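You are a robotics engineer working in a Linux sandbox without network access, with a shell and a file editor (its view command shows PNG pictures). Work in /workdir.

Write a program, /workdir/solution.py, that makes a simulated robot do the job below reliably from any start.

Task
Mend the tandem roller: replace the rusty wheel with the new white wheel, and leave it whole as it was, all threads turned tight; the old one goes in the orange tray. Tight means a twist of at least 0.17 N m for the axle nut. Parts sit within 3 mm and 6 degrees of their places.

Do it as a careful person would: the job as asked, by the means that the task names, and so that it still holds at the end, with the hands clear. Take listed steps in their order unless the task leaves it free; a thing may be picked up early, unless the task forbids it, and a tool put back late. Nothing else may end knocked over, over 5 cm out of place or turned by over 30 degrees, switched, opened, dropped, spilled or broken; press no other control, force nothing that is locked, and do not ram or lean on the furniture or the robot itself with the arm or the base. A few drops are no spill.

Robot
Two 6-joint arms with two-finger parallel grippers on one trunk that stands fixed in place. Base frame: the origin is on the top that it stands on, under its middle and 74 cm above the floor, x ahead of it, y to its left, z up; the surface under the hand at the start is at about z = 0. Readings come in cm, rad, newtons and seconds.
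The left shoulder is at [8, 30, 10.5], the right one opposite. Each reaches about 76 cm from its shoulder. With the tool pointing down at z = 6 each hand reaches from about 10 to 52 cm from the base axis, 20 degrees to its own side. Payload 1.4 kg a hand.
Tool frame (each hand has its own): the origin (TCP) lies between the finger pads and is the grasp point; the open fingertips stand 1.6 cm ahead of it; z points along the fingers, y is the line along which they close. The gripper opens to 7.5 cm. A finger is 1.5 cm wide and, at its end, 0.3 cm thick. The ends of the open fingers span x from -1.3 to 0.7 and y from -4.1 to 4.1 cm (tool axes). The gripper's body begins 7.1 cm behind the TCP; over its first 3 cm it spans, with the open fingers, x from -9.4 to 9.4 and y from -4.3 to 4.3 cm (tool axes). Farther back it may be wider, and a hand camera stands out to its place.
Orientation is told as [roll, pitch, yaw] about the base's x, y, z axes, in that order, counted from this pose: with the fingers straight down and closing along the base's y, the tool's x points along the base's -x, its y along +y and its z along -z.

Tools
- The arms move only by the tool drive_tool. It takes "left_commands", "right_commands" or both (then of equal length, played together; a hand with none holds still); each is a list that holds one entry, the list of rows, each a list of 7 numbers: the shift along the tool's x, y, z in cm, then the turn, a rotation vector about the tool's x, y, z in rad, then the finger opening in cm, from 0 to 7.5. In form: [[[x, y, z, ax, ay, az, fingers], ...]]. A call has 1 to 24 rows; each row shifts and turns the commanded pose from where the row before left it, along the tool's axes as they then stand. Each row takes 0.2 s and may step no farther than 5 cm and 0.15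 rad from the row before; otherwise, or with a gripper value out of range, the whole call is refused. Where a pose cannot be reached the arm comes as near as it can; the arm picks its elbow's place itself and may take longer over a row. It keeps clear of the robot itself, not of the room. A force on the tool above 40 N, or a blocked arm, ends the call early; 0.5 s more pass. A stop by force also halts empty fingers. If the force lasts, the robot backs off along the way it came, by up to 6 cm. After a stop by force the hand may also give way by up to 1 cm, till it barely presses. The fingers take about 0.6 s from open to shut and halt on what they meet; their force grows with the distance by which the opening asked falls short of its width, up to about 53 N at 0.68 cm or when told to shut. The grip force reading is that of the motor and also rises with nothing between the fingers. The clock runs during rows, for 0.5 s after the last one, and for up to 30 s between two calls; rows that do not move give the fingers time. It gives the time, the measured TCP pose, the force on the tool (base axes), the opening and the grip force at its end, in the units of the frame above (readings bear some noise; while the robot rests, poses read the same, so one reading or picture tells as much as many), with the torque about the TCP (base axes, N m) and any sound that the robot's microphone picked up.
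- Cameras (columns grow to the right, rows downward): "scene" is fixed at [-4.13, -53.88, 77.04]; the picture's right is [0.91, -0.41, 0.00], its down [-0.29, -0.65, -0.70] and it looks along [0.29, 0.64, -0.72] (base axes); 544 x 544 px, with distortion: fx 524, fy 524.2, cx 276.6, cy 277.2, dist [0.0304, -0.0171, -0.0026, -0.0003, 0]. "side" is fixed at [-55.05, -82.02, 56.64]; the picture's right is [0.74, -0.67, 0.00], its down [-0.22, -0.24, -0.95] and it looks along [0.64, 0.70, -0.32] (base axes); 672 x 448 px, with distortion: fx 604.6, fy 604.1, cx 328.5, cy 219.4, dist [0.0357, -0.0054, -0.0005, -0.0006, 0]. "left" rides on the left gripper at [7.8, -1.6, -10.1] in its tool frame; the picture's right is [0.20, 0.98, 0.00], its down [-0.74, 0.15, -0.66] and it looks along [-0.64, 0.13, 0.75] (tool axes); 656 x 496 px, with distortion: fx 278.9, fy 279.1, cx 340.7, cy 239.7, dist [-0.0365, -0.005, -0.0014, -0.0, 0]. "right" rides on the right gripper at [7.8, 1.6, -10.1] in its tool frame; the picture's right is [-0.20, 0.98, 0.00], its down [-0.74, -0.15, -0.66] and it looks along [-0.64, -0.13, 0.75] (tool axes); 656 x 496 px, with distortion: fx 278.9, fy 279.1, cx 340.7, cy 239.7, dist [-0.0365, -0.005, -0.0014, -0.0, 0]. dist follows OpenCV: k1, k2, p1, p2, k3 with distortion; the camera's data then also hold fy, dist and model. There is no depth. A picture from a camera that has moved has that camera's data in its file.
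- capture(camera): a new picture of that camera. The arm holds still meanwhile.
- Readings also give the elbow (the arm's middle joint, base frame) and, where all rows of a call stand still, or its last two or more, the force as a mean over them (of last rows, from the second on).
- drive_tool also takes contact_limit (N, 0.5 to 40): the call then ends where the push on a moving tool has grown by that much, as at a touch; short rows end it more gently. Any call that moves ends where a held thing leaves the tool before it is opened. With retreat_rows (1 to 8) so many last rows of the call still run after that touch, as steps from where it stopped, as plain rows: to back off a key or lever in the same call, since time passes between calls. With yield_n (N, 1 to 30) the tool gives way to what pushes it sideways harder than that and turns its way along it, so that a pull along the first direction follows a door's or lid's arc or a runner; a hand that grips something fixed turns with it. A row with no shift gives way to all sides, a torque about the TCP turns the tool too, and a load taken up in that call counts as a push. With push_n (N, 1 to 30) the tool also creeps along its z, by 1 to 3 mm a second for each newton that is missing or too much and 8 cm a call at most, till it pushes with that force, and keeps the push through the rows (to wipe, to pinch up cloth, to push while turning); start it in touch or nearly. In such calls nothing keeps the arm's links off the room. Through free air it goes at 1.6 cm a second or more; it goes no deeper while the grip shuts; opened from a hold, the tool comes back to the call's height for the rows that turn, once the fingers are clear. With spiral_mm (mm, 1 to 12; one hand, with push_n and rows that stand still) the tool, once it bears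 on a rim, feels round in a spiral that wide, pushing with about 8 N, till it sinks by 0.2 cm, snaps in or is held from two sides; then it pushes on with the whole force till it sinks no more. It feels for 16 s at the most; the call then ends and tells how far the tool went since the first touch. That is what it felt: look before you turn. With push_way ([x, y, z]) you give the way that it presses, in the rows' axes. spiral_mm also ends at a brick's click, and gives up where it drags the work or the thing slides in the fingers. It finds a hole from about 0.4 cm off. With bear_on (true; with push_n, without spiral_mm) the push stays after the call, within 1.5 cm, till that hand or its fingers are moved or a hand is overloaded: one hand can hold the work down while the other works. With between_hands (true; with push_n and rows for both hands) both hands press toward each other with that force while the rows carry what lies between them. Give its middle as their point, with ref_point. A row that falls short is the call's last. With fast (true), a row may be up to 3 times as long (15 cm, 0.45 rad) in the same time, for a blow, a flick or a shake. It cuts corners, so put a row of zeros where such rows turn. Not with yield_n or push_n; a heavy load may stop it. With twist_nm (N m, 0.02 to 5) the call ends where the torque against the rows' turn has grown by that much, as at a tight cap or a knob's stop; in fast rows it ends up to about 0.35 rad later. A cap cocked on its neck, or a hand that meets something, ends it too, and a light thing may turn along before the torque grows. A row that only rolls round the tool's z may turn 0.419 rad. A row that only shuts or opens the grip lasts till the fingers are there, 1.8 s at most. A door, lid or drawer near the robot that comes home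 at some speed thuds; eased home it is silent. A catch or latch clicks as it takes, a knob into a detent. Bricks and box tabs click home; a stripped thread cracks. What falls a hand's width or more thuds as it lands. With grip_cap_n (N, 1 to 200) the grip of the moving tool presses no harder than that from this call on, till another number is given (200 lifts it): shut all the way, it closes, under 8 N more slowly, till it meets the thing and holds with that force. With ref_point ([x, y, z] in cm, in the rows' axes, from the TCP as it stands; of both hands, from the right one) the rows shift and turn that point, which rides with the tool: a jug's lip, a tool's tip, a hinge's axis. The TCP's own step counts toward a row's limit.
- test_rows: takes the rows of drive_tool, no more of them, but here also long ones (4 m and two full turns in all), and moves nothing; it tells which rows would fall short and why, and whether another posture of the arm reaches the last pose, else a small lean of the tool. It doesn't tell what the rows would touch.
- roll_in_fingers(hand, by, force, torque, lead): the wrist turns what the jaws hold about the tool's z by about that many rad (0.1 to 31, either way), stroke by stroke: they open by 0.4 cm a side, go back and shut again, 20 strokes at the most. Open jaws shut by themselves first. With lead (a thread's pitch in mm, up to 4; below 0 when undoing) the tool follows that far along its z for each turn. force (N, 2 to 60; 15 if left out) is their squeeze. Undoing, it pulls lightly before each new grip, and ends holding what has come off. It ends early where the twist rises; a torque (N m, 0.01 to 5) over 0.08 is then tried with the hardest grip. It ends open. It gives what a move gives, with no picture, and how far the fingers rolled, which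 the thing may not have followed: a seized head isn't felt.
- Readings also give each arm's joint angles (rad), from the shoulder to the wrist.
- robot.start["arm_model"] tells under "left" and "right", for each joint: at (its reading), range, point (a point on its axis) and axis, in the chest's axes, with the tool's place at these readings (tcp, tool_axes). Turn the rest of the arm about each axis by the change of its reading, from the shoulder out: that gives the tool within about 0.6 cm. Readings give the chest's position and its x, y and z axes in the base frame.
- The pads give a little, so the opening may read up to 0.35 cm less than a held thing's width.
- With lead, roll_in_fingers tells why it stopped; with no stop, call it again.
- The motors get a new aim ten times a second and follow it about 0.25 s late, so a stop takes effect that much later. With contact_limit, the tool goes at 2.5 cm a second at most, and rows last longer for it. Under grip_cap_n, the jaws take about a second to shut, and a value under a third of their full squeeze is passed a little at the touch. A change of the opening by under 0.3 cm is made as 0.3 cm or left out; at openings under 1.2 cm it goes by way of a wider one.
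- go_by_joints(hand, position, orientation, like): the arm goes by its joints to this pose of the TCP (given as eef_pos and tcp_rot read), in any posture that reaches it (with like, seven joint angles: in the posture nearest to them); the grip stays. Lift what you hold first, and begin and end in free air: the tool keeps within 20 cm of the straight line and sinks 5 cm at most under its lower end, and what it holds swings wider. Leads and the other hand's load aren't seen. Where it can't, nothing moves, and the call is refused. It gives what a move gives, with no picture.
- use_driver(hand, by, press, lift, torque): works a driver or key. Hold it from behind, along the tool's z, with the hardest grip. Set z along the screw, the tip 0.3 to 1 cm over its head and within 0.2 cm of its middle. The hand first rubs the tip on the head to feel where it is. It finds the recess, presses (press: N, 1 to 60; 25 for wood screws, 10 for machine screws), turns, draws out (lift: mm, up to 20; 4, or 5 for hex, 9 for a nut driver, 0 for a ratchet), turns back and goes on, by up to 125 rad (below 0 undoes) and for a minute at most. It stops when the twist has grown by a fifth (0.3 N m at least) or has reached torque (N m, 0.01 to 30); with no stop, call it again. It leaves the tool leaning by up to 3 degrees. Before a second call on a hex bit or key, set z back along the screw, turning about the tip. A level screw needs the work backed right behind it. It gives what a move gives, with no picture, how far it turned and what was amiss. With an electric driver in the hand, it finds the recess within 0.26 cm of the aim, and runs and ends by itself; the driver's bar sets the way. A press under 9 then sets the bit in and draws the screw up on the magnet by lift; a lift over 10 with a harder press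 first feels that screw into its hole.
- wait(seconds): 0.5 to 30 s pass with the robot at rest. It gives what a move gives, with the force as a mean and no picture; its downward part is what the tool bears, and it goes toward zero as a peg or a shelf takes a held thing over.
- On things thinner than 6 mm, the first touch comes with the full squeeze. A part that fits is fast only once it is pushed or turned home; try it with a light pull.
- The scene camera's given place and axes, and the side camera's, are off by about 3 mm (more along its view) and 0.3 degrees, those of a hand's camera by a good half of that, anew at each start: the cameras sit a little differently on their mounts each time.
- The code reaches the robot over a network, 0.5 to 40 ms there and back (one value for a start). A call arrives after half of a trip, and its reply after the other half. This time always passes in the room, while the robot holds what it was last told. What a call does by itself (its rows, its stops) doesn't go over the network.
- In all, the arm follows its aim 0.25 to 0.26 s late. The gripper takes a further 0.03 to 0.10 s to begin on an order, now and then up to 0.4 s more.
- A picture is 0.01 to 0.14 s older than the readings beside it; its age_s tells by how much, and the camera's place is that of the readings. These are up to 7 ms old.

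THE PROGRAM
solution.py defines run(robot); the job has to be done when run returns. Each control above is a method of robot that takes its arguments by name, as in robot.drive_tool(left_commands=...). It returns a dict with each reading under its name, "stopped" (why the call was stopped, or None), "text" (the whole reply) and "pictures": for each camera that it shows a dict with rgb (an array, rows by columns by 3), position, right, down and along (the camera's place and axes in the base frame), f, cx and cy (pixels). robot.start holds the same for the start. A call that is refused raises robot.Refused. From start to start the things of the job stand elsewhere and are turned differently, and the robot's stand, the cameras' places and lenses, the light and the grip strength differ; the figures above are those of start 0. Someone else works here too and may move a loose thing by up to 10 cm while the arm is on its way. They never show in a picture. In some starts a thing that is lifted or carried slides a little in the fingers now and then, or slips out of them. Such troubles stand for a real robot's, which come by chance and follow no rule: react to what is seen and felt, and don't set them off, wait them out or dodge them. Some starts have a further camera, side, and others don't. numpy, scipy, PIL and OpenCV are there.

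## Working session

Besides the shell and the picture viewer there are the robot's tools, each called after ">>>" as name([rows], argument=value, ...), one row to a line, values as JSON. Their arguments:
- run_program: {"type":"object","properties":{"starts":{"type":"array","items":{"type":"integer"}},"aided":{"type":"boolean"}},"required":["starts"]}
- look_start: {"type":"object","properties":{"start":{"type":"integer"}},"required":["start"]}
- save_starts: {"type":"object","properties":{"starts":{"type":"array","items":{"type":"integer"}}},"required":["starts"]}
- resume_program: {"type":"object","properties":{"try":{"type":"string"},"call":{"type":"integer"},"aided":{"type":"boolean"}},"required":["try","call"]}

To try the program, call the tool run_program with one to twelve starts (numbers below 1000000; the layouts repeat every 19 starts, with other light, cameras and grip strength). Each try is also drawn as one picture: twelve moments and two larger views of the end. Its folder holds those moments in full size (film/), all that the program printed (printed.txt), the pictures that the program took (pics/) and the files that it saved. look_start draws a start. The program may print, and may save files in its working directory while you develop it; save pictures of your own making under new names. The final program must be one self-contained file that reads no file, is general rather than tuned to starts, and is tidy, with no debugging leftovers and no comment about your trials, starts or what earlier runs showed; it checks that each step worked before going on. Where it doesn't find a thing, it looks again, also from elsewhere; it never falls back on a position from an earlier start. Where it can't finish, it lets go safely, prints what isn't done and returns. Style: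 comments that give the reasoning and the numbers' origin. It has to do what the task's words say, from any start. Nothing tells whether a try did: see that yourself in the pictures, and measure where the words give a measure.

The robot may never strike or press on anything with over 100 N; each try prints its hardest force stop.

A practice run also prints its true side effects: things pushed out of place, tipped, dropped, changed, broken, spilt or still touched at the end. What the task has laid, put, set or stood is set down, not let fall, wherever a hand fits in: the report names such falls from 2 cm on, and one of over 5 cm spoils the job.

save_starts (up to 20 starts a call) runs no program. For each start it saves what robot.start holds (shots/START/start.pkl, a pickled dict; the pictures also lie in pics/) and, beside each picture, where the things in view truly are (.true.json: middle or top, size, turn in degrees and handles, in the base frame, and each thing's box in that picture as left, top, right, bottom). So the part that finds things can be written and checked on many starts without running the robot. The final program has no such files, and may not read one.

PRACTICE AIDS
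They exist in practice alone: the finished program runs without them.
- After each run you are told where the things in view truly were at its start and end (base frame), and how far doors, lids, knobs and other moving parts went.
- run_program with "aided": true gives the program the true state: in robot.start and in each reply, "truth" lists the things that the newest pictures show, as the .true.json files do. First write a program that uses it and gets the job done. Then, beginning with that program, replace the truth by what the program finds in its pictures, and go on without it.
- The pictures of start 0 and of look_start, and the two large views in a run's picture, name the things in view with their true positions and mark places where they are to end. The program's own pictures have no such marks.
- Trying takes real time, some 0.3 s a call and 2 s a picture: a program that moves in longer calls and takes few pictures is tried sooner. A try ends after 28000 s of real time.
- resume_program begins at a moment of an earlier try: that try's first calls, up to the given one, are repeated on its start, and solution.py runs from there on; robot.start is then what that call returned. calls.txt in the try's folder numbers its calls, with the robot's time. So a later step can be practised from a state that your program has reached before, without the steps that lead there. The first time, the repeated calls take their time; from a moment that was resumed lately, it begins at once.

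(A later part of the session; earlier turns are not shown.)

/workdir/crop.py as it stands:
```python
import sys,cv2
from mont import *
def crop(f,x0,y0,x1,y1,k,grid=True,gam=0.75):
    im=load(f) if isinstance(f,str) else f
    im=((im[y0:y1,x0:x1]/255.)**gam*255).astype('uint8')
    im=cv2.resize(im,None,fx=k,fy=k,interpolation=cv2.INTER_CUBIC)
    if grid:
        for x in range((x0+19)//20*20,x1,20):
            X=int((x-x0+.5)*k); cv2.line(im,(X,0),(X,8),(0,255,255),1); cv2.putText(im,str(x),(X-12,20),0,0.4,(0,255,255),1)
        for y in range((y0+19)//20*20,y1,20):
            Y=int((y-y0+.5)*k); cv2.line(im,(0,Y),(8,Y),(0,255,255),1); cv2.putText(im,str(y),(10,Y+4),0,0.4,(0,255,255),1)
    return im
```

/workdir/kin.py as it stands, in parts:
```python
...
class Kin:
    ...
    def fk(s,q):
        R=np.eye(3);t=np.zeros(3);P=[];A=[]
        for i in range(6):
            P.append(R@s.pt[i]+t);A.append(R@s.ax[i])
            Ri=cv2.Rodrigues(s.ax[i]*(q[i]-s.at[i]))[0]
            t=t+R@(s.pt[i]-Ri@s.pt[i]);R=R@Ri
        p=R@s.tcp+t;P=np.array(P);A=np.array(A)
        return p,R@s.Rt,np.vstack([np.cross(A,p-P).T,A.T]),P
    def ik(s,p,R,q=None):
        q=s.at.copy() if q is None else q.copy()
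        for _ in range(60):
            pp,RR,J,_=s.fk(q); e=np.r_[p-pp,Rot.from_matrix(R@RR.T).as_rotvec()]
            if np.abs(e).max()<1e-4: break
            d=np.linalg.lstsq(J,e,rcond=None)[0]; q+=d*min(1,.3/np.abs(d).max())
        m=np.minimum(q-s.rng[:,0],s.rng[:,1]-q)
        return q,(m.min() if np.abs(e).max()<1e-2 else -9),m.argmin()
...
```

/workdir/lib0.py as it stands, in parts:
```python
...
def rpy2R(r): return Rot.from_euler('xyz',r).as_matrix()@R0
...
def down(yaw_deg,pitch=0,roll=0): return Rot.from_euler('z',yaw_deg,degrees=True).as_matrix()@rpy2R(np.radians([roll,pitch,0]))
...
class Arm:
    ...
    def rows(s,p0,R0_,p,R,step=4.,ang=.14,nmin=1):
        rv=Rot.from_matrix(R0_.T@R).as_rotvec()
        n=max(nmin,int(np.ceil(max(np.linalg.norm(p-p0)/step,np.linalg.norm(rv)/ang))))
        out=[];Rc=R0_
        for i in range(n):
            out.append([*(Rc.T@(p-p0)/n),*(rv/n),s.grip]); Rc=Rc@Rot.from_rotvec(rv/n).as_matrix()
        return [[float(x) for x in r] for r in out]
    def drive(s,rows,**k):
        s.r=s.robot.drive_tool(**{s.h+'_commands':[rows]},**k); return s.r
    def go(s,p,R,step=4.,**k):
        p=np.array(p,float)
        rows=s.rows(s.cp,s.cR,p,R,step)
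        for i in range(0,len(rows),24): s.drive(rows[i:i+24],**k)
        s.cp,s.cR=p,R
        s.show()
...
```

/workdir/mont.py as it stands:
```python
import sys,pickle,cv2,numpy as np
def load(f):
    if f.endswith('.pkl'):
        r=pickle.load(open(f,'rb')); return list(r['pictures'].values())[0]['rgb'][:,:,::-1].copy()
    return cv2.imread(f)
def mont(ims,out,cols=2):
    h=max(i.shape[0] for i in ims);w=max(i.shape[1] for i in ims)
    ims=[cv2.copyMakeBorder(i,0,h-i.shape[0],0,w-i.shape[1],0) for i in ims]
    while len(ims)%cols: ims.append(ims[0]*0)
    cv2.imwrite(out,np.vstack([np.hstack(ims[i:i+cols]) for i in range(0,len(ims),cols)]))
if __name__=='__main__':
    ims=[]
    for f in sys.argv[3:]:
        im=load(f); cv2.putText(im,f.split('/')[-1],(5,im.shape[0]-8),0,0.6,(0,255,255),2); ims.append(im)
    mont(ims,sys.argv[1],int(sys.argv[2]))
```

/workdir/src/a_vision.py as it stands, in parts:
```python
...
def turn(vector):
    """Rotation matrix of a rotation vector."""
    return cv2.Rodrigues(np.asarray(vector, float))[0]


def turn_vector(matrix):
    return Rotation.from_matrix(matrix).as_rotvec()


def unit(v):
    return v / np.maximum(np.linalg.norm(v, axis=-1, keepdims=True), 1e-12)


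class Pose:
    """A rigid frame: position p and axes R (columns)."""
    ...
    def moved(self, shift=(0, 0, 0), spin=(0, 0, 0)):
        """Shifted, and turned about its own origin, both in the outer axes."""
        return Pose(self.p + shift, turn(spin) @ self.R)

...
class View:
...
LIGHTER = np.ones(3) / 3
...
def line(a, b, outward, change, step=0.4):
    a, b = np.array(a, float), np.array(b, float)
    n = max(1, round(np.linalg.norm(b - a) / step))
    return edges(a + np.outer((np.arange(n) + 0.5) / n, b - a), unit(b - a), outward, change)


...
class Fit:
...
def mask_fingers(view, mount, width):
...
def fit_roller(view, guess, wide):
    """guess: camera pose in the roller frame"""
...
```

View /workdir/tmp/a.png

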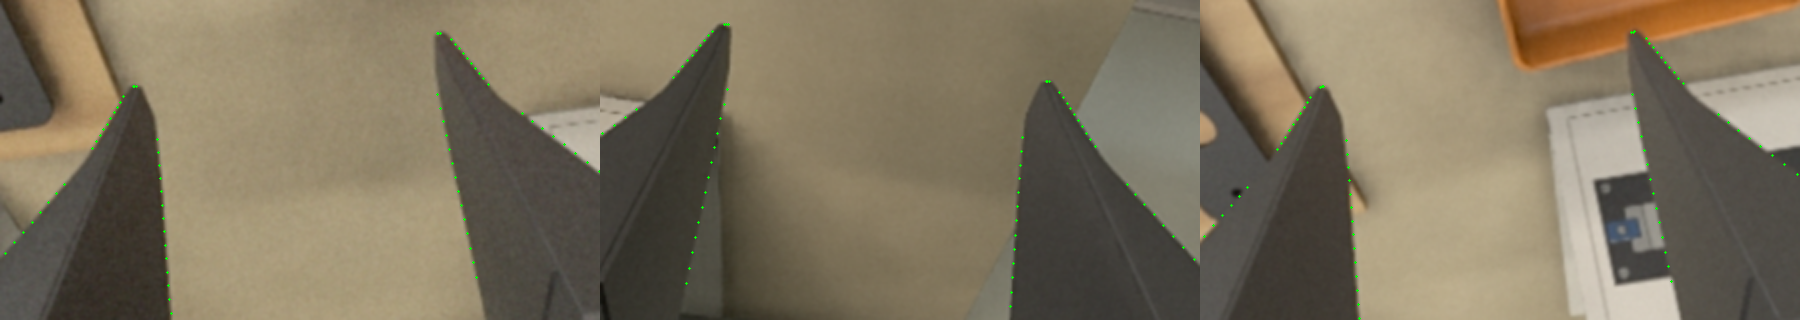

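```bash
cd /workdir; (cat lib0.py; sed -n '/^class Kin/,/^if __name__/p' kin.py | head -n -1) > solution.py; cat >> solution.py <<'EOF'
def run(robot):
    h='left';A=Arm(robot,h);K=Kin(robot.start,h);A.show=lambda *a:None
    A.go([25,8,7],down(-90))
    c=K.ik(A.cp,A.cR,np.array(A.r[h+'_joint angles'])[K.idx])[0];c0=c.copy();out=[]
    for k in range(100):
        c+=(0.002 if (k<18 or k>=54) else -0.002)*np.array([.7,1,-1,1,1,1])
        p,R,_,_=K.fk(c);rows=A.rows(A.cp,A.cR,p,R);A.drive(rows);A.cp,A.cR=p,R
        q=K.ik(A.p,A.R,c)[0];out.append(np.r_[c-c0,q-c0,A.r[h+'_wrist_force'],A.r[h+'_wrist_torque']])
    np.save('ramp.npy',out)
EOF
```

```text
(no output)
```

>>> run_program(starts=[0], aided=true)

```text
start 0: the program ran to its end; ended at 78 s after 101 calls; force stops 0; side effects: none; picture: runs/006_start0/film.png
truly, at the start (base frame, cm): white wheel middle [32.8, 4.6, 2.4], turned -90.0 degrees; white wheel middle [18.0, 23.2, 0.8], turned -49.0 degrees; side plate middle [33.5, 1.0, 4.1], turned -90.0 degrees; axle nut middle [32.8, 4.6, 4.2], turned -90.0 degrees; axle nut middle [32.8, -2.6, 4.2], turned -90.0 degrees; rusty wheel middle [32.8, -2.6, 2.4], turned -90.0 degrees; orange tray top [32.8, -22.5, 0.4], turned -90.0 degrees; orange tray middle [32.8, -22.5, 1.5], turned -90.0 degrees; plate gasket middle [35.8, -43.5, 2.0], turned 0.0 degrees; parts board middle [33.8, -46.5, 0.9], turned -90.0 degrees; plate nut middle [22.0, -40.7, 1.5], turned -90.0 degrees; backplate middle [35.8, -50.7, 2.1], turned 0.0 degrees; plate nut middle [22.0, -46.3, 1.5], turned -90.0 degrees; thumb turn middle [22.0, -52.1, 1.9], turned -90.0 degrees; leaflet middle [59.7, 1.9, 13.3], turned -90.0 degrees; door offcut middle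 [37.8, -69.0, 3.2], turned -90.0 degrees
truly, at the end (base frame, cm): white wheel middle [32.8, 4.6, 2.4], turned -90.0 degrees; white wheel middle [18.0, 23.2, 0.8], turned -49.0 degrees; side plate middle [33.5, 1.0, 4.1], turned -90.0 degrees; axle nut middle [32.8, 4.6, 4.2], turned -90.0 degrees; axle nut middle [32.8, -2.6, 4.2], turned -90.0 degrees; rusty wheel middle [32.8, -2.6, 2.4], turned -90.0 degrees; orange tray top [32.8, -22.5, 0.4], turned -90.0 degrees; orange tray middle [32.8, -22.5, 1.5], turned -90.0 degrees; plate gasket middle [35.8, -43.5, 2.0], turned 0.0 degrees; parts board middle [33.8, -46.5, 0.9], turned -90.0 degrees; plate nut middle [22.0, -40.7, 1.5], turned -90.0 degrees; backplate middle [35.8, -50.7, 2.1], turned 0.0 degrees; plate nut middle [22.0, -46.3, 1.5], turned -90.0 degrees; thumb turn middle [22.0, -52.1, 1.9], turned -90.0 degrees; leaflet middle [59.7, 1.9, 13.3], turned -90.0 degrees; door offcut middle [37.8, -69.0, 3.2], turned -90.0 degrees
```

```bash
cd /workdir; cat > plot.py <<'EOF'
import numpy as np,cv2
def plot(series,w=500,h=220,title=''):
    im=np.full((h,w,3),255,np.uint8);al=np.concatenate([np.asarray(y,float) for x,y in series]);ax=np.concatenate([np.asarray(x,float) for x,y in series])
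    lo,hi=al.min(),al.max()+1e-9;x0,x1=ax.min(),ax.max()+1e-9
    for (x,y),c in zip(series,[(0,0,220),(200,0,0),(0,150,0),(0,0,0),(200,0,200),(0,160,200)]):
        P=np.c_[40+(np.asarray(x)-x0)/(x1-x0)*(w-50),h-15-(np.asarray(y)-lo)/(hi-lo)*(h-35)].astype(np.int32)
        cv2.polylines(im,[P],False,c,1,cv2.LINE_AA)
        for p in P: cv2.circle(im,tuple(p),1,c,-1)
    for t,p in ((f'{hi:.3g}',(0,24)),(f'{lo:.3g}',(0,h-12)),(title,(w//2,12)),(f'{x1:.3g}',(w-40,h-2))): cv2.putText(im,t,p,0,.4,(0,0,0),1)
    return im
EOF
python3 -c "
from plot import *;from mont import mont
import glob
a=np.load(sorted(glob.glob('runs/*/ramp.npy'))[-1]);k=np.arange(len(a))
mont([plot([(k,a[:,i]*1000),(k,a[:,6+i]*1000)],title=str(i)) for i in range(6)],'tmp/a.png',3)"
```

```text
(no output)
```

View /workdir/tmp/a.png

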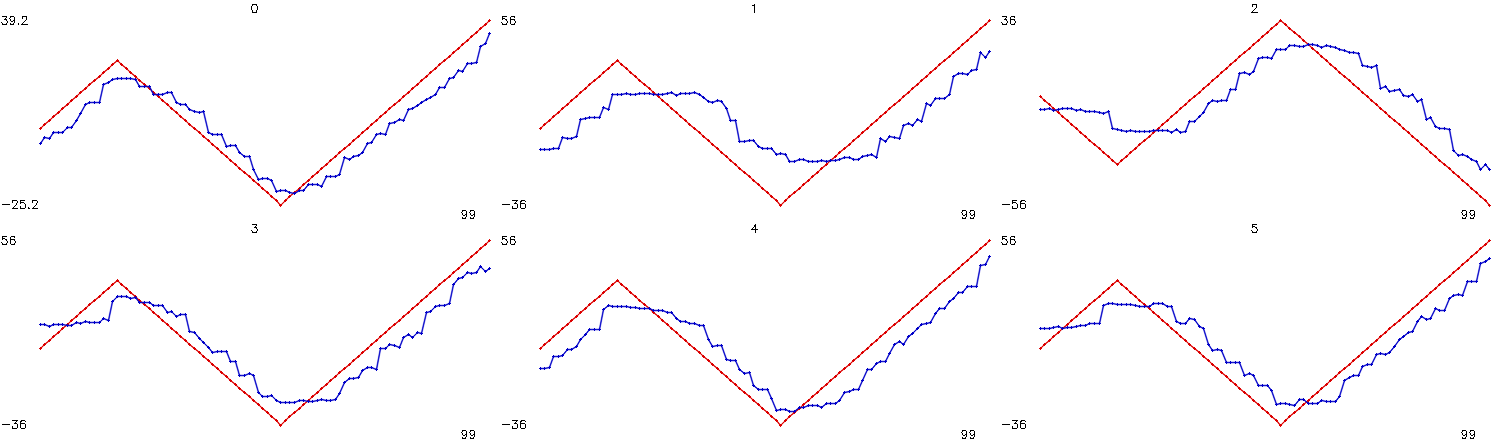

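```bash
cd /workdir; cat > an4.py <<'EOF'
from kin import *
np.set_printoptions(linewidth=200,suppress=True,precision=2)
for run in ('runs/004_start0','runs/004_start2'):
  st,T,D=pickle.load(open(run+'/data.pkl','rb'))
  for h in ('right','left'):
    K=Kin(st,h);Lg=[];Ta=[];W=[];Js=[]
    for d in [d for d in D if d['h']==h and 'fing' not in d][1::2]:
        q=np.array(d['r'][h+'_joint angles'])[K.idx]
        q=K.ik(np.array(d['r'][h+'_eef_pos']),rpy2R(d['r'][h+'_tcp_rot']),q)[0]
        J=K.fk(q)[2].copy();J[:3]/=100
        w=np.r_[d['r'][h+'_wrist_force'],d['r'][h+'_wrist_torque']]
        Lg.append(K.ik(d['cp'],d['cR'],q)[0]-q);Ta.append(J.T@w);W.append(w);Js.append(J)
    Lg=np.array(Lg);Ta=np.array(Ta);W=np.array(W)
    for name,B in (('JTw',Ta),):
        A=np.c_[Lg,np.ones(len(Lg))];c=np.linalg.lstsq(A,B,rcond=None)[0]
        if h=='right': print(c.T,'res',(A@c-B).std(0),B.std(0))
    # hypothesis: w = -J^-T K lag
    A=np.concatenate([-np.linalg.inv(J.T)*l for J,l in zip(Js,Lg)]);sc=np.tile([1,1,1,20,20,20],len(W))
    Wm=W.ravel()
    k=np.linalg.lstsq(A*sc[:,None],Wm*sc,rcond=None)[0];print('k',k,(A@k-Wm).reshape(-1,6).std(0),W.std(0))
    k=np.linalg.lstsq(A[sc==1],Wm[sc==1],rcond=None)[0];print('kF',k,(A@k-Wm).reshape(-1,6).std(0),W.std(0))
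EOF
python3 an4.py
```

```text
[[-20.54   3.83   4.13   8.67   4.53 -12.66   0.02]
 [-18.02  15.83 -16.98   5.03 -11.9    4.49   0.27]
 [-33.65  57.65 -28.05  -1.48 -23.3    8.7    0.42]
 [-18.06  53.46 -13.62  -2.52 -20.46   7.92   0.28]
 [  1.86  -1.07  -4.26 -12.95  -4.53   2.8   -0.02]
 [  9.34  -0.64   4.96  14.43  -1.81   1.26   0.03]] res [0.2  0.31 0.47 0.33 0.09 0.11] [0.29 0.6  1.43 1.14 0.13 0.14]
k [ 0.08  2.05  2.76 -2.63  3.39  3.47] [3.56 3.19 1.38 0.05 0.05 0.02] [3.81 3.41 1.44 0.04 0.04 0.04]
kF [ 22.14  39.08  19.12 -12.53 281.33  12.16] [1.23 1.34 1.02 1.93 1.74 0.17] [3.81 3.41 1.44 0.04 0.04 0.04]
k [ 1.66 -0.04  3.68 -0.45  3.25  3.19] [2.92 2.73 1.24 0.04 0.04 0.03] [3.09 2.92 1.37 0.04 0.03 0.04]
kF [  37.1    32.88   22.05   -3.45 -164.03    0.2 ] [1.14 0.98 0.81 1.05 1.11 0.1 ] [3.09 2.92 1.37 0.04 0.03 0.04]
[[-38.15  11.15  18.18   4.52  -4.35  -0.75   0.12]
 [-13.04  -0.04 -34.81 -11.27  -5.38  -1.49   0.  ]
 [-45.53  37.52 -56.29 -31.01  -4.59 -11.91  -0.07]
 [-31.38  38.43 -29.07 -24.23  -2.25  -9.61  -0.06]
 [ 11.1   -1.55  -5.97  -6.43  -2.44   0.41  -0.03]
 [  5.6   -4.37  -1.5    6.72   0.28  -0.94  -0.02]] res [0.23 0.24 0.42 0.26 0.09 0.11] [0.28 0.44 1.29 0.97 0.11 0.12]
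k [ 0.46  1.52  2.83 -1.05  2.95  4.01] [2.72 3.02 1.08 0.04 0.04 0.02] [2.9  3.21 1.15 0.04 0.04 0.05]
kF [  25.3    34.21   24.52   -9.99 -289.99    0.28] [0.98 1.27 0.72 1.65 2.18 0.13] [2.9  3.21 1.15 0.04 0.04 0.05]
k [ 6.95 -1.41  5.22  0.2   1.11  3.69] [2.2  2.56 0.9  0.04 0.03 0.03] [2.31 2.74 1.08 0.03 0.03 0.04]
kF [ 29.04  35.5   28.42  -3.57 -29.81   3.68] [0.83 0.81 0.53 0.59 0.53 0.08] [2.31 2.74 1.08 0.03 0.03 0.04]
```

```bash
cd /workdir; cat >> src/a_vision.py <<'EOF'


def finger_outline(width):
    rows = []
    for side in (-1, 1):
        def at(x, y, z):
            return x, side * (width / 2 + y), z
        rows += [line(at(0.56, 0.342, 1.2), at(0.563, 0.713, -0.9), side * Y, LIGHTER, 0.2),
                 line(at(0.59, 0.985, -1.8), at(0.597, 2.232, -4.8), side * Y, LIGHTER, 0.25),
                 line(at(-0.86, -0.011, 1.2), at(-4.178, 0.168, -2.5), -side * Y, LIGHTER, 0.35),
                 line(at(0.56, 0.08, 1.474), at(0.56, 0.2, 1.474), Z, LIGHTER, 0.04)]
    return np.vstack(rows)
EOF
cat > src/b_arm.py <<'EOF'


DOWN = np.diag([-1.0, 1.0, -1.0])
STICK = np.array([6.0, 18.0, 17.0, 9.5, 9.0, 10.0]) / 1000


def pointing_down(yaw, pitch=0.0):
    return turn(Z * yaw) @ turn(Y * pitch) @ DOWN


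def yaw_of(R):
    return np.arctan2(-R[0, 1], R[1, 1])


class Trouble(Exception):
    pass


class Arm:
    def __init__(self, robot, side):
        self.robot, self.side = robot, side
        model, chest = robot.start["arm_model"][side], np.array(robot.start["chest position"])
        self.used = [i for i, axis in enumerate(model["axis"]) if np.any(axis)]
        self.rest, self.limits = np.array(model["at"])[self.used], np.array(model["range"])[self.used]
        self.pivots, self.axes = np.array(model["point"])[self.used] + chest, unit(np.array(model["axis"])[self.used])
        u, _, vt = np.linalg.svd(np.array(model["tool_axes"]).T)
        self.tool = Pose(np.array(model["tcp"]) + chest, u @ vt)
        self.offsets, self.trim, self.fixes = np.zeros(6), np.zeros(6), []
        self.opening, self.mount, self.cap = 7.5, None, 200
        self.read(robot.start)
        self.lose_aim()

    def chain(self, q):
        link, pivots, axes = Pose(), [], []
        for pivot, axis, angle in zip(self.pivots, self.axes, q - self.rest):
            pivots.append(link(pivot))
            axes.append(link.R @ axis)
            R = turn(axis * angle)
            link = link * Pose(pivot - R @ pivot, R)
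        tool = link * self.tool
        return tool, np.vstack([np.cross(axes, tool.p - pivots).T, np.transpose(axes)])

    def solve(self, goal, q):
        for _ in range(40):
            tool, jacobian = self.chain(q)
            gap = tool.gap(goal)
            if np.abs(gap).max() < 2e-4:
                return q
            step = np.linalg.lstsq(jacobian, gap, rcond=None)[0]
            q = q + step * min(1.0, 0.5 / np.abs(step).max())
        return None

    def joints_for(self, goal):
        """Motor angles that truly put the tool at goal, or None."""
        way = goal.p - self.pivots[0]
        bearing = np.arctan2(way[1], way[0])
        twist = (yaw_of(goal.R) - bearing + np.pi) % (2 * np.pi) - np.pi
        seed = np.array([bearing * self.axes[0, 2], 0.5, 1.4, 1.25, 1.57, twist * np.sign(self.axes[5, 2])])
        q = self.solve(goal.moved(-self.trim[:3], -self.trim[3:]), seed)
        return None if q is None else q - self.offsets

    def room(self, goal):
        """Least distance of any joint from its end at goal (rad); below 0 if out of reach."""
        q = self.joints_for(goal)
        return -1.0 if q is None else min((q - self.limits[:, 0]).min(), (self.limits[:, 1] - q).min())

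    def read(self, reply):
        self.reply = reply
        self.read_pose = Pose(reply[self.side + "_eef_pos"],
                              Rotation.from_euler("xyz", reply[self.side + "_tcp_rot"]).as_matrix() @ DOWN)
        self.q = self.solve(self.read_pose, np.array(reply[self.side + "_joint angles"])[self.used])
        self.width = reply[self.side + "_gripper_width"]
        self.force = np.array(reply[self.side + "_wrist_force"])

    @property
    def pose(self):
        return self.chain(self.q + self.offsets)[0].moved(self.trim[:3], self.trim[3:])

    def fix(self, true_pose):
        self.fixes.append((self.q, true_pose))
        weight = np.array([8.0] * 3 + [200.0] * 3)
        for _ in range(2):
            rows, gaps = [np.eye(6) / 0.03], [-self.offsets / 0.03]
            for q, seen in self.fixes[-25:]:
                tool, jacobian = self.chain(q + self.offsets)
                rows.append(weight[:, None] * jacobian)
                gaps.append(weight * tool.gap(seen))
            self.offsets = self.offsets + np.linalg.lstsq(np.vstack(rows), np.concatenate(gaps), rcond=None)[0]
        self.trim = self.chain(self.q + self.offsets)[0].gap(true_pose)

    def lose_aim(self):
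        self.aim, self.doubt = self.q.copy(), np.full(6, 4.0)

    def send(self, aims, free=True, **options):
        rows, last, before = [], self.chain(self.aim)[0], self.q
        for aim in aims:
            aim = np.clip(aim, self.limits[:, 0] + 0.01, self.limits[:, 1] - 0.01)
            tool = self.chain(aim)[0]
            step = last.inv * tool
            rows.append([*map(float, step.p), *map(float, turn_vector(step.R)), float(self.opening)])
            last = tool
        self.drive(rows, **options)
        self.aim = aim
        if self.reply["stopped"] or "out of reach" in self.reply["text"]:
            self.lose_aim()
            return False
        if free:
            way = np.sign(aim - self.q)
            slid = ((self.q - before) * way > 0.004) & (np.abs(aim - self.q) > 0.3 * STICK)
            gain = slid * self.doubt / (self.doubt + 1)
            self.aim = aim + gain * (self.q + way * STICK - aim)
            self.doubt = self.doubt * (1 - gain) + 0.03
            self.aim = np.clip(self.aim, self.q - 1.7 * STICK, self.q + 1.7 * STICK)
        return True

    def drive(self, rows, **options):
        self.read(self.robot.drive_tool(**{self.side + "_commands": [rows]}, **options))

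    def travel(self, *goals, step=2.5, free=True, **options):
        path, here = [self.q], self.pose
        for goal in goals:
            gap = here.gap(goal)
            a, b = path[-1], self.joints_for(goal)
            if b is None:
                raise Trouble("a pose is out of reach")
            swing = (b[5] - a[5]) * np.sign(self.axes[5, 2]) + (b[0] - a[0]) * self.axes[0, 2]
            lean = turn_vector(goal.R @ (turn(Z * swing) @ here.R).T)
            n = int(max(np.linalg.norm(gap[:3]) / step, (abs(swing) + np.linalg.norm(lean)) / 0.1)) + 1
            for s in np.arange(1, n + 1) / n:
                q = self.joints_for(Pose(here.p + s * gap[:3], turn(s * lean) @ turn(s * swing * Z) @ here.R))
                if q is None:
                    raise Trouble("a path is out of reach")
                path.append(q)
            here = goal
        aims, lead = [], np.clip(self.aim - self.q, -STICK, STICK)
        for a, b in zip(path, path[1:]):
            lead = np.clip(lead + 6 * (b - a), -STICK, STICK)
            aims.append(b + lead)
        aims.append(aims[-1])
        for i in range(0, len(aims), 24):
            if not self.send(aims[i:i + 24], free and i + 24 >= len(aims), **options):
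                return False
        return True

    def settle(self, goal, point=(0, 0, 0), within=(0.07, 0.12, 0.015, 0.03), tries=14):
        """within: sideways, height (cm), lean, twist (rad)"""
        allowed = np.array(within)[[0, 0, 1, 2, 2, 3]]
        boost = np.zeros(6)
        for attempt in range(tries + 1):
            here = self.pose
            gap = (here * Pose(point)).gap(goal * Pose(point)) / allowed
            worst = max(np.hypot(*gap[:2]), abs(gap[2]), np.hypot(*gap[3:5]), abs(gap[5]))
            if worst < 1 or attempt == tries:
                self.ntry = attempt
                return worst
            jacobian = self.chain(self.q + self.offsets)[1]
            jacobian[:3] += np.cross(jacobian[3:].T, here.R @ point).T
            jacobian = jacobian / allowed[:, None]
            scatter = ((jacobian * STICK * 0.2) ** 2).sum(0) + 0.02
            best = np.inf
            for choice in range(1, 64):
                some = (choice >> np.arange(6)) & 1 > 0
                part = np.linalg.lstsq(jacobian[:, some], gap, rcond=None)[0]
                cost = ((jacobian[:, some] @ part - gap) ** 2).sum() + scatter[some].sum()
                if cost < best:
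                    best, move = cost, np.zeros(6)
                    move[some] = part
            way, before = np.sign(move), self.q
            boost *= way * boost > 0
            hold = np.clip(self.aim, self.q - 0.6 * STICK, self.q + 0.6 * STICK)
            aim = np.where(way == 0, hold, self.q + move + way * 0.85 * STICK + boost)
            self.send([aim])
            stuck = (self.q - before) * way < np.minimum(0.0015, 0.5 * np.abs(move))
            boost = np.where(stuck, boost + way * 0.12 * STICK, 0)

    def jaws(self, opening, cap=None):
        self.opening = opening
        self.drive([[0.0] * 6 + [float(opening)]] * 2, **({"grip_cap_n": cap} if cap else {}))

    def look(self):
        reply = self.robot.capture(camera=self.side)
        view = View(reply["pictures"][self.side])
        if self.mount is None:
            self.mount = self.read_pose.inv * view.pose
        view.pose = self.pose * self.mount
        view.reply = reply
        return view

    def calibrate(self):
        view = self.look()
        given = self.mount
        fit = Fit(view, lambda eye: finger_outline(self.width), lambda x: given.moved(x).inv, [0.3] * 3, (10, 6, 4, 3, 2))
        self.mount = fit.pose.inv
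        return fit
EOF
cat > src/x_dev.py <<'EOF'


import pickle
np.set_printoptions(linewidth=200, suppress=True, precision=2)
def things(r, name):
    t = r['truth']; t = t['things'] if isinstance(t, dict) else t
    return [x for x in t if x['name'] == name and 'centre' in x]
N = [0]
def save(A, v, tag, **extra):
    N[0] += 1
    pickle.dump(dict(v.reply, side=A.side, width=A.width, mount=(A.mount.p, A.mount.R), pose=(A.pose.p, A.pose.R), **extra), open(f'{N[0]:03d}_{tag}.pkl', 'wb'))
def locate(A, O, tag='', wide=False):
    v = A.look(); mask_fingers(v, A.mount, A.width)
    f = fit_roller(v, O.inv * v.pose, wide or not A.fixes)
    true = O * f.pose.inv * A.mount.inv
    g = A.pose.gap(true)
    if f.share > .6: A.fix(true)
    v.pose = A.pose * A.mount
    print('look', tag, f.count, round(f.share, 2), 'corr', g[:3], np.degrees(g[3:]), 'at', (O.inv * A.pose).p, 'tilt', np.degrees(A.pose.R[:2, 2]), 'w', A.width,
          [(t['name'][:6], t['centre'], t['yaw'], t['tilt']) for n in WATCH for t in things(v.reply, n)] if 'truth' in v.reply else '')
    save(A, v, tag, O=(O.p, O.R)); return v
WATCH = ['axle nut']
def say(A, tag=''):
    r = A.reply; skip = ('time_s', 'left_', 'right_', 'chest')
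    print(tag, 't', r['time_s'], A.pose.p, np.degrees(A.pose.R[:2, 2]), round(np.degrees(yaw_of(A.pose.R))), 'w', A.width, r[A.side + '_grasp_force'], 'F', A.force, r[A.side + '_wrist_torque'], r['stopped'], [l for l in r['text'].split('\n') if not l.startswith(skip) and 'joints allow' not in l])
def roller_truth(r):
    T = sorted([t['centre'] for t in things(r, 'axle nut')], key=lambda c: c[1])
    return Pose([T[0][0], T[0][1] + 3.6, 0])
EOF
cat src/a_vision.py src/b_arm.py src/x_dev.py > solution.py; cat >> solution.py <<'EOF'
def run(robot):
    O=roller_truth(robot.start);A=Arm(robot,'left')
    f=A.calibrate();print(f.x,f.share)
    R=pointing_down(np.radians(-43))
    A.travel(Pose(O([0,3.6,11]),R)); locate(A,O,'a')
    A.opening=3.6
    for z in (7.3,5.4):
        g=Pose(O([0,3.6,z]),R)
        A.travel(g,step=1); print(A.pose.gap(g)); print(A.settle(g),A.ntry); locate(A,O,'b'); print(A.settle(g),A.ntry)
    A.jaws(1.5); say(A,'grip'); locate(A,O,'c')
    for k in range(5):
        A.read(robot.roll_in_fingers(hand='left',by=-12.0,force=40,lead=-1.0,torque=0.6)); say(A,'roll'); locate(A,O,'r')
        if A.width<2.6: break
    pickle.dump(1,open('x.pkl','wb'))
EOF
```

```text
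(no output)
```

>>> run_program(starts=[0], aided=true)

```text
start 0: the program ran to its end; ended at 116 s after 62 calls; force stops 0; side effects: td wheel0 is still touched; td cheek is still touched; picture: runs/007_start0/film.png
truly, at the start (base frame, cm): white wheel middle [32.8, 4.6, 2.4], turned -90.0 degrees; white wheel middle [18.0, 23.2, 0.8], turned -49.0 degrees; side plate middle [33.5, 1.0, 4.1], turned -90.0 degrees; axle nut middle [32.8, 4.6, 4.2], turned -90.0 degrees; axle nut middle [32.8, -2.6, 4.2], turned -90.0 degrees; rusty wheel middle [32.8, -2.6, 2.4], turned -90.0 degrees; orange tray top [32.8, -22.5, 0.4], turned -90.0 degrees; orange tray middle [32.8, -22.5, 1.5], turned -90.0 degrees; plate gasket middle [35.8, -43.5, 2.0], turned 0.0 degrees; parts board middle [33.8, -46.5, 0.9], turned -90.0 degrees; plate nut middle [22.0, -40.7, 1.5], turned -90.0 degrees; backplate middle [35.8, -50.7, 2.1], turned 0.0 degrees; plate nut middle [22.0, -46.3, 1.5], turned -90.0 degrees; thumb turn middle [22.0, -52.1, 1.9], turned -90.0 degrees; leaflet middle [59.7, 1.9, 13.3], turned -90.0 degrees; door offcut middle [37.8, -69.0, 3.2], turned -90.0 degrees
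truly, at the end (base frame, cm): white wheel middle [32.9, 4.6, 2.4], turned -83.0 degrees; white wheel middle [18.0, 23.2, 0.8], turned -49.0 degrees; side plate middle [33.4, 1.0, 4.1], turned -89.0 degrees; axle nut middle [32.8, 4.6, 4.3], turned 22.0 degrees; axle nut middle [32.8, -2.6, 4.2], turned -90.0 degrees; rusty wheel middle [32.8, -2.6, 2.4], turned -90.0 degrees; orange tray top [32.8, -22.5, 0.4], turned -90.0 degrees; orange tray middle [32.8, -22.5, 1.5], turned -90.0 degrees; plate gasket middle [35.8, -43.5, 2.0], turned 0.0 degrees; parts board middle [33.8, -46.5, 0.9], turned -90.0 degrees; plate nut middle [22.0, -40.7, 1.5], turned -90.0 degrees; backplate middle [35.8, -50.7, 2.1], turned 0.0 degrees; leaflet middle [59.7, 1.9, 13.3], turned -90.0 degrees; plate nut middle [22.0, -46.3, 1.5], turned -90.0 degrees; thumb turn middle [22.0, -52.1, 1.9], turned -90.0 degrees; door offcut middle [37.8, -69.0, 3.2], turned -90.0 degrees
 [ 0.09  0.1  -0.  ] [0.08 0.   0.14] at [0.11 3.62 5.23] tilt [ 0.59 -0.23] w 3.6 [('axle n', [32.8, 4.6, 4.2], -90.0, 0), ('axle n', [32.8, -2.6, 4.2], -90.0, 0)]
1.094383578602017 14
grip t 39.6 [32.78  4.62  5.27] [ 0.23 -0.28] -43 w 2.24 52.3 F [ 2.3 -1.9  0.8] [-0.04, 0.09, 0.0] None []
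look c 133 0.91 corr [ 0.01  0.01 -0.01] [ 0.06 -0.1  -0.01] at [-0.    3.63  5.26] tilt [ 0.32 -0.22] w 2.24 [('axle n', [32.8, 4.6, 4.2], -90.0, 0), ('axle n', [32.8, -2.6, 4.2], -90.0, 0)]
roll t 112.7 [33.12  4.55  4.08] [ 0.18 -1.42] 81 w 5.07 33.3 F [-1.3  0.3  2.8] [0.01, -0.04, 0.31] the grip shut on nothing ['fingers rolled: -2.007', 'strokes: 4', 'stopped: the grip shut on nothing']
look r 64 1.0 corr [-0.04 -0.17  0.27] [-0.3   0.29 -0.01] at [0.28 3.38 4.35] tilt [-0.11 -1.73] w 5.07 [('axle n', [32.8, 4.6, 4.3], 22.0, 0), ('axle n', [32.8, -2.6, 4.2], -90.0, 0)]
roll t 113.6 [33.12  4.41  4.36] [-0.36 -1.93] 82 w 5.0 52.7 F [-0.4 -0.6  2.7] [-0.01, 0.06, 0.44] the jaws are shut, and hold nothing ['fingers rolled: 0.0', 'strokes: 0', 'stopped: the jaws are shut, and hold nothing']
look r 64 1.0 corr [-0.05 -0.02 -0.01] [-0.04  0.11  0.02] at [0.27 3.38 4.35] tilt [-0.47 -1.97] w 5.0 [('axle n', [32.8, 4.6, 4.3], 22.0, 0), ('axle n', [32.8, -2.6, 4.2], -90.0, 0)]
roll t 114.5 [33.08  4.41  4.35] [-0.6  -2.18] 82 w 5.0 53.0 F [ 0.8 -2.6  3.3] [0.06, 0.12, 0.4] the jaws are shut, and hold nothing ['fingers rolled: 0.0', 'strokes: 0', 'stopped: the jaws are shut, and hold nothing']
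look r 63 1.0 corr [-0.01 -0.05  0.01] [ 0.03 -0.03 -0.02] at [0.27 3.36 4.36] tilt [-0.57 -2.15] w 5.0 [('axle n', [32.8, 4.6, 4.3], 22.0, 0), ('axle n', [32.8, -2.6, 4.2], -90.0, 0)]
roll t 115.4 [33.08  4.37  4.36] [-0.69 -2.25] 82 w 5.0 52.6 F [ 0.4 -1.2  1.5] [0.12, 0.19, 0.38] the jaws are shut, and hold nothing ['fingers rolled: 0.0', 'strokes: 0', 'stopped: the jaws are shut, and hold nothing']
look r 63 1.0 corr [-0.02 -0.01  0.  ] [-0.02 -0.13  0.02] at [0.26 3.36 4.37] tilt [-0.56 -2.27] w 5.0 [('axle n', [32.8, 4.6, 4.3], 22.0, 0), ('axle n', [32.8, -2.6, 4.2], -90.0, 0)]
roll t 116.3 [33.07  4.37  4.37] [-0.64 -2.44] 82 w 5.0 53.2 F [ 0.1 -3.4  2.1] [0.13, 0.05, 0.35] the jaws are shut, and hold nothing ['fingers rolled: 0.0', 'strokes: 0', 'stopped: the jaws are shut, and hold nothing']
look r 65 1.0 corr [-0.01 -0.01  0.  ] [ 0.04  0.01 -0.02] at [0.26 3.36 4.37] tilt [-0.65 -2.4 ] w 5.0 [('axle n', [32.8, 4.6, 4.3], 22.0, 0), ('axle n', [32.8, -2.6, 4.2], -90.0, 0)]
```

```bash
cd /workdir; head -9 runs/007_start0/printed.txt | cut -c1-170; ls runs/007_start0 | head -30 | tr '\n' ' '; python3 -c "
from crop import *
R='runs/007_start0/'
mont([crop(R+k+'.pkl',160,40,560,340,1.5,False) for k in ('003_b','004_c','005_r')],'tmp/a.png',3)
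"
```

```text
[-0.28 -0.14  0.33] 0.9390243902439024
look a 152 0.99 corr [-0.17 -0.39 -0.14] [-1.11 -1.29 -1.57] at [-0.19  2.95 10.93] tilt [ 1.44 -1.28] w 7.51 [('axle n', [32.8, 4.6, 4.2], -90.0, 0), ('axle n', [32.8, -
[ 0.21 -0.27  0.16 -0.   -0.    0.  ]
0.9970971448184892 11
look b 137 0.93 corr [ 0.04 -0.   -0.06] [ 0.13  0.22 -0.1 ] at [0.06 3.61 7.12] tilt [ 0.26 -0.25] w 3.6 [('axle n', [32.8, 4.6, 4.2], -90.0, 0), ('axle n', [32.8, -2.6,
0.8965563207410413 4
[ 0.63 -0.39  0.31 -0.02 -0.02  0.01]
1.366191860844923 14
look b 131 0.92 corr [ 0.09  0.1  -0.  ] [0.08 0.   0.14] at [0.11 3.62 5.23] tilt [ 0.59 -0.23] w 3.6 [('axle n', [32.8, 4.6, 4.2], -90.0, 0), ('axle n', [32.8, -2.6, 4.
001_a.pkl 002_b.pkl 003_b.pkl 004_c.pkl 005_r.pkl 006_r.pkl 007_r.pkl 008_r.pkl 009_r.pkl calls.txt film film.png pics printed.txt solution.py x.pkl 
```

View /workdir/tmp/a.png

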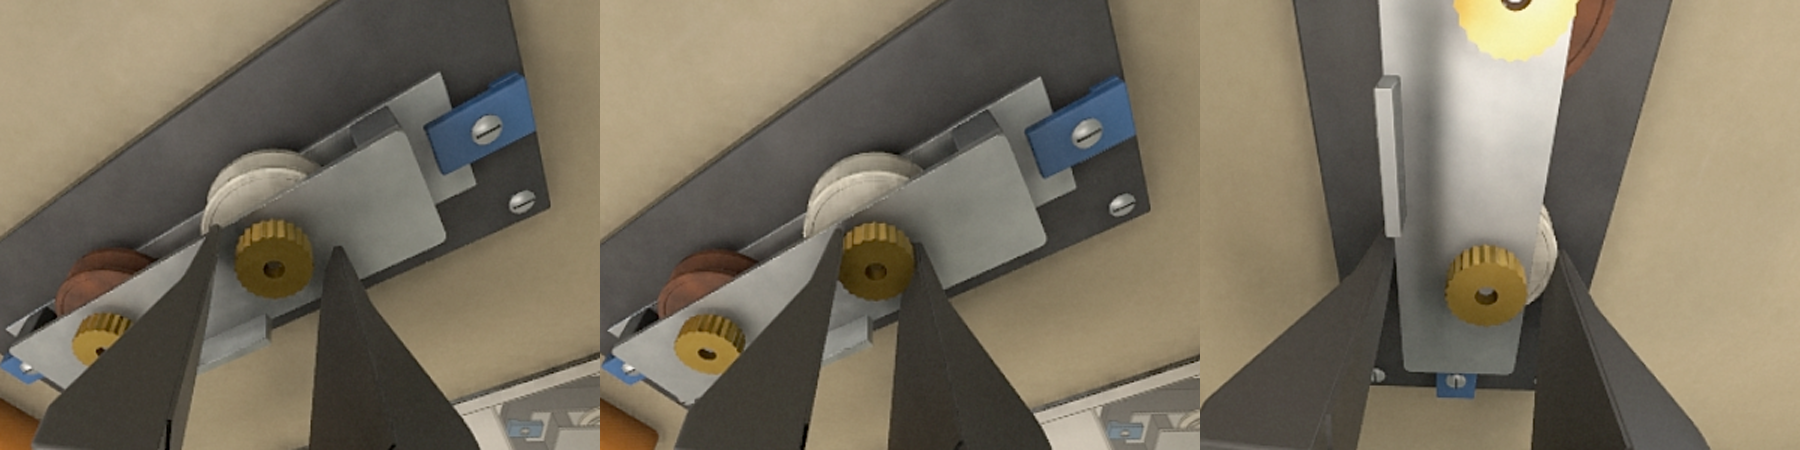

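```bash
cd /workdir; cat src/a_vision.py src/b_arm.py src/x_dev.py > solution.py; cat >> solution.py <<'EOF'
def run(robot):
    rng=np.random.default_rng(1);D=[]
    for h,sg in (('left',1),('right',-1)):
        A=Arm(robot,h); send=A.send
        def logged(aims,*a,**k):
            q0,a0=A.q,A.aim;r=send(aims,*a,**k);D.append((h,len(aims),q0,a0,aims[-1],A.q,A.aim));return r
        A.send=logged;home=A.pose
        for i in range(12):
            g=Pose([30+rng.uniform(-3,3),sg*(6+rng.uniform(-3,3)),8+rng.uniform(0,1)],pointing_down(-sg*rng.uniform(-.5,2.2)))
            A.travel(g);e=A.pose.gap(g);w=A.settle(g);print(h,e[:3],round(w,1),A.ntry,end=' | ')
            g=g.moved([0,0,-1]);A.travel(g,step=.5);e=A.pose.gap(g);w=A.settle(g);print(e[:3],round(w,1),A.ntry)
        A.travel(home)
    pickle.dump(D,open('settle.pkl','wb'))
EOF
```

```text
(no output)
```

>>> run_program(starts=[0], aided=true)

```text
start 0: the program ran to its end; ended at 191 s after 154 calls; force stops 0; side effects: none; picture: runs/008_start0/film.png
truly, at the start (base frame, cm): white wheel middle [32.8, 4.6, 2.4], turned -90.0 degrees; white wheel middle [18.0, 23.2, 0.8], turned -49.0 degrees; side plate middle [33.5, 1.0, 4.1], turned -90.0 degrees; axle nut middle [32.8, 4.6, 4.2], turned -90.0 degrees; axle nut middle [32.8, -2.6, 4.2], turned -90.0 degrees; rusty wheel middle [32.8, -2.6, 2.4], turned -90.0 degrees; orange tray top [32.8, -22.5, 0.4], turned -90.0 degrees; orange tray middle [32.8, -22.5, 1.5], turned -90.0 degrees; plate gasket middle [35.8, -43.5, 2.0], turned 0.0 degrees; parts board middle [33.8, -46.5, 0.9], turned -90.0 degrees; plate nut middle [22.0, -40.7, 1.5], turned -90.0 degrees; backplate middle [35.8, -50.7, 2.1], turned 0.0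 degrees; plate nut middle [22.0, -46.3, 1.5], turned -90.0 degrees; thumb turn middle [22.0, -52.1, 1.9], turned -90.0 degrees; leaflet middle [59.7, 1.9, 13.3], turned -90.0 degrees; door offcut middle [37.8, -69.0, 3.2], turned -90.0 degrees
truly, at the end (base frame, cm): white wheel middle [32.8, 4.6, 2.4], turned -90.0 degrees; white wheel middle [18.0, 23.2, 0.8], turned -49.0 degrees; side plate middle [33.5, 1.0, 4.1], turned -90.0 degrees; axle nut middle [32.8, 4.6, 4.2], turned -90.0 degrees; axle nut middle [32.8, -2.6, 4.2], turned -90.0 degrees; rusty wheel middle [32.8, -2.6, 2.4], turned -90.0 degrees; orange tray top [32.8, -22.5, 0.4], turned -90.0 degrees; orange tray middle [32.8, -22.5, 1.5], turned -90.0 degrees; plate gasket middle [35.8, -43.5, 2.0], turned 0.0 degrees; parts board middle [33.8, -46.5, 0.9], turned -90.0 degrees; plate nut middle [22.0, -40.7, 1.5], turned -90.0 degrees; backplate middle [35.8, -50.7, 2.1], turned 0.0 degrees; plate nut middle [22.0, -46.3, 1.5], turned -90.0 degrees; thumb turn middle [22.0, -52.1, 1.9], turned -90.0 degrees; leaflet middle [59.7, 1.9, 13.3], turned -90.0 degrees; door offcut middle [37.8, -69.0, 3.2], turned -90.0 degrees
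left [0.23 0.04 0.05] 0.6 3 | [ 0.18 -0.1   0.21] 1.0 3
left [-0.15  0.09 -0.  ] 0.4 1 | [ 0.12  0.03 -0.01] 0.9 2
left [ 0.08  0.2  -0.17] 0.9 4 | [ 0.06 -0.06  0.03] 1.0 1
left [-0.01 -0.11  0.22] 0.6 3 | [ 0.15  0.06 -0.1 ] 1.0 1
left [-0.06  0.19 -0.07] 0.8 3 | [ 0.01 -0.06  0.24] 0.6 4
left [0.19 0.06 0.19] 1.0 1 | [ 0.    0.03 -0.11] 1.0 0
left [-0.01  0.14  0.22] 0.8 8 | [0.04 0.03 0.07] 0.7 0
left [0.11 0.11 0.09] 0.9 1 | [0.1  0.04 0.05] 0.5 1
left [0.08 0.12 0.1 ] 0.7 2 | [-0.06 -0.04 -0.01] 0.7 1
left [-0.07  0.04 -0.02] 0.6 2 | [-0.06  0.03 -0.07] 1.0 0
left [-0.27  0.11 -0.09] 0.7 4 | [-0.03 -0.03  0.11] 0.9 0
left [-0.01  0.31 -0.19] 1.0 4 | [-0.04  0.08 -0.11] 0.5 1
right [0.21 0.08 0.24] 0.9 1 | [0.04 0.22 0.2 ] 0.4 5
right [-0.16  0.02  0.08] 0.7 1 | [0.01 0.14 0.1 ] 0.9 3
right [-0.21 -0.06 -0.3 ] 0.9 2 | [ 0.03  0.02 -0.05] 0.5 0
right [ 0.07 -0.18 -0.15] 0.7 3 | [ 0.04  0.05 -0.01] 0.9 0
right [-0.14 -0.11 -0.32] 0.9 3 | [ 0.03 -0.09 -0.04] 1.0 1
right [0.1  0.15 0.12] 0.6 4 | [ 0.05 -0.03  0.08] 0.9 0
right [0.12 0.01 0.18] 0.7 4 | [0.05 0.   0.01] 0.7 0
right [-0.02 -0.13  0.14] 0.8 10 | [ 0.   -0.09  0.03] 0.8 3
right [0.17 0.14 0.1 ] 1.0 3 | [0.1  0.02 0.16] 0.7 2
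right [-0.28 -0.05 -0.33] 0.9 2 | [-0.1   0.    0.01] 0.7 2
right [ 0.06  0.05 -0.06] 0.4 1 | [-0.04  0.02 -0.02] 0.6 0
right [-0.1  -0.08 -0.2 ] 0.7 2 | [ 0.03 -0.02  0.07] 0.6 0
```

```bash
cd /workdir; python3 -c "
import pickle,glob,numpy as np,cv2
from mont import mont
D=pickle.load(open(sorted(glob.glob('runs/*/settle.pkl'))[-1],'rb'))
ims=[]
for j in range(6):
    im=np.full((300,400,3),255,np.uint8)
    for x in range(-40,41,10): cv2.line(im,(200+x*5,0),(200+x*5,300),(220,220,220) if x else (0,0,0),1);cv2.line(im,(0,150-x*5),(400,150-x*5),(220,220,220) if x else (0,0,0),1)
    for h,n,q0,a0,a,q,a1 in D:
        if n==1: cv2.circle(im,(int(200+(a-q0)[j]*5000),int(150-(q-q0)[j]*5000)),2,(0,0,200) if h=='left' else (200,0,0),-1)
    ims.append(im)
mont(ims,'tmp/a.png',3)
"
```

```text
(no output)
```

View /workdir/tmp/a.png

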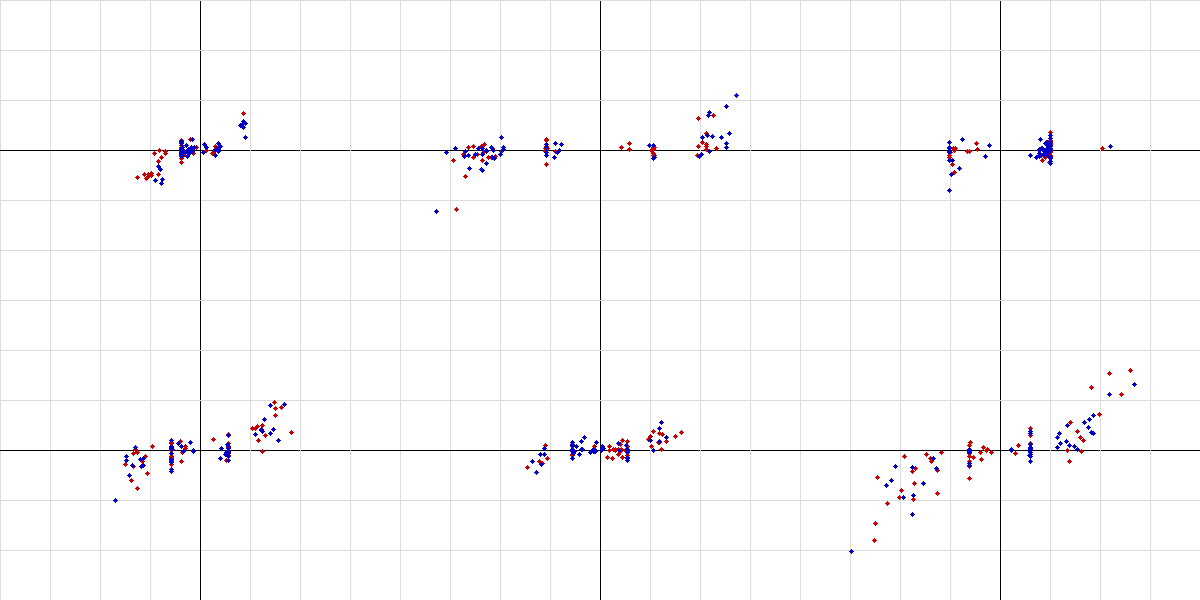

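```bash
cd /workdir; python3 - <<'EOF'
s=open('src/b_arm.py').read()
s=s.replace('''    def jaws(self''','''    def sweep(self, centre, start, end, rise=0.0, rate=0.25, bias=0.0, before=0, **options):
        """Roll the tool about the vertical through centre from yaw start to yaw end."""
        n = int(abs(end - start) / rate) + 1
        path = [self.joints_for(Pose(centre + Z * (s * rise + bias), pointing_down(start + s * (end - start))))
                for s in np.arange(n + 1) / n]
        aims, lead = [self.aim] * before, np.clip(self.aim - self.q, -STICK, STICK)
        for k, (a, b) in enumerate(zip(path, path[1:])):
            lead = np.clip(lead + 6 * (b - a), -STICK, STICK)
            aims.append(b + lead + (k < n - 1) * (b - a) * (0, 0, 0, 0.3, 0.3, 0.3))
        return self.send(aims + aims[-1:], fast=True, **options)

    def jaws(self''')
open('src/b_arm.py','w').write(s)
EOF
cat src/a_vision.py src/b_arm.py src/x_dev.py > solution.py; cat >> solution.py <<'EOF'
def run(robot):
    O=roller_truth(robot.start);A=Arm(robot,'left')
    f=A.calibrate();print(f.x,f.share)
    a,b=np.radians([-43-100,-43+100]);R=pointing_down(a)
    A.travel(Pose(O([0,3.6,11]),R)); locate(A,O,'a')
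    A.opening=3.7
    g=Pose(O([0,3.6,7.3]),R);A.travel(g,step=1);locate(A,O,'b');print(A.settle(g),A.ntry)
    c=O([0,3.6,5.4]);g=Pose(c,R);A.travel(g,step=1);print(A.pose.gap(g));print(A.settle(g),A.ntry)
    for k in range(18):
        A.jaws(1.5); z0=A.pose.p[2]
        A.sweep(c,a,b,rise=.055,free=False); say(A,'turned'); z1=A.pose.p[2]
        q=A.aim.copy(); up=A.joints_for(A.pose.moved([0,0,.5]));d=up-A.q
        A.send([up+np.clip(6*d,-STICK,STICK)],free=False); z2=A.pose.p[2]; print('pull',round(z2-z1,2),A.force)
        locate(A,O,'t')
        if z2-z1>.35: break
        A.send([A.q],free=False)
        c=c+Z*.055
        A.jaws(3.7); A.sweep(c,b,a);g=Pose(c,R);print(A.pose.gap(g),A.settle(g,within=(.12,.15,.02,.1)),A.ntry)
    A.travel(A.pose.moved([0,0,.8]),step=.5);locate(A,O,'up')
    A.travel(Pose(O([-8,8,7]),R));locate(A,O,'away')
EOF
```

```text
(no output)
```

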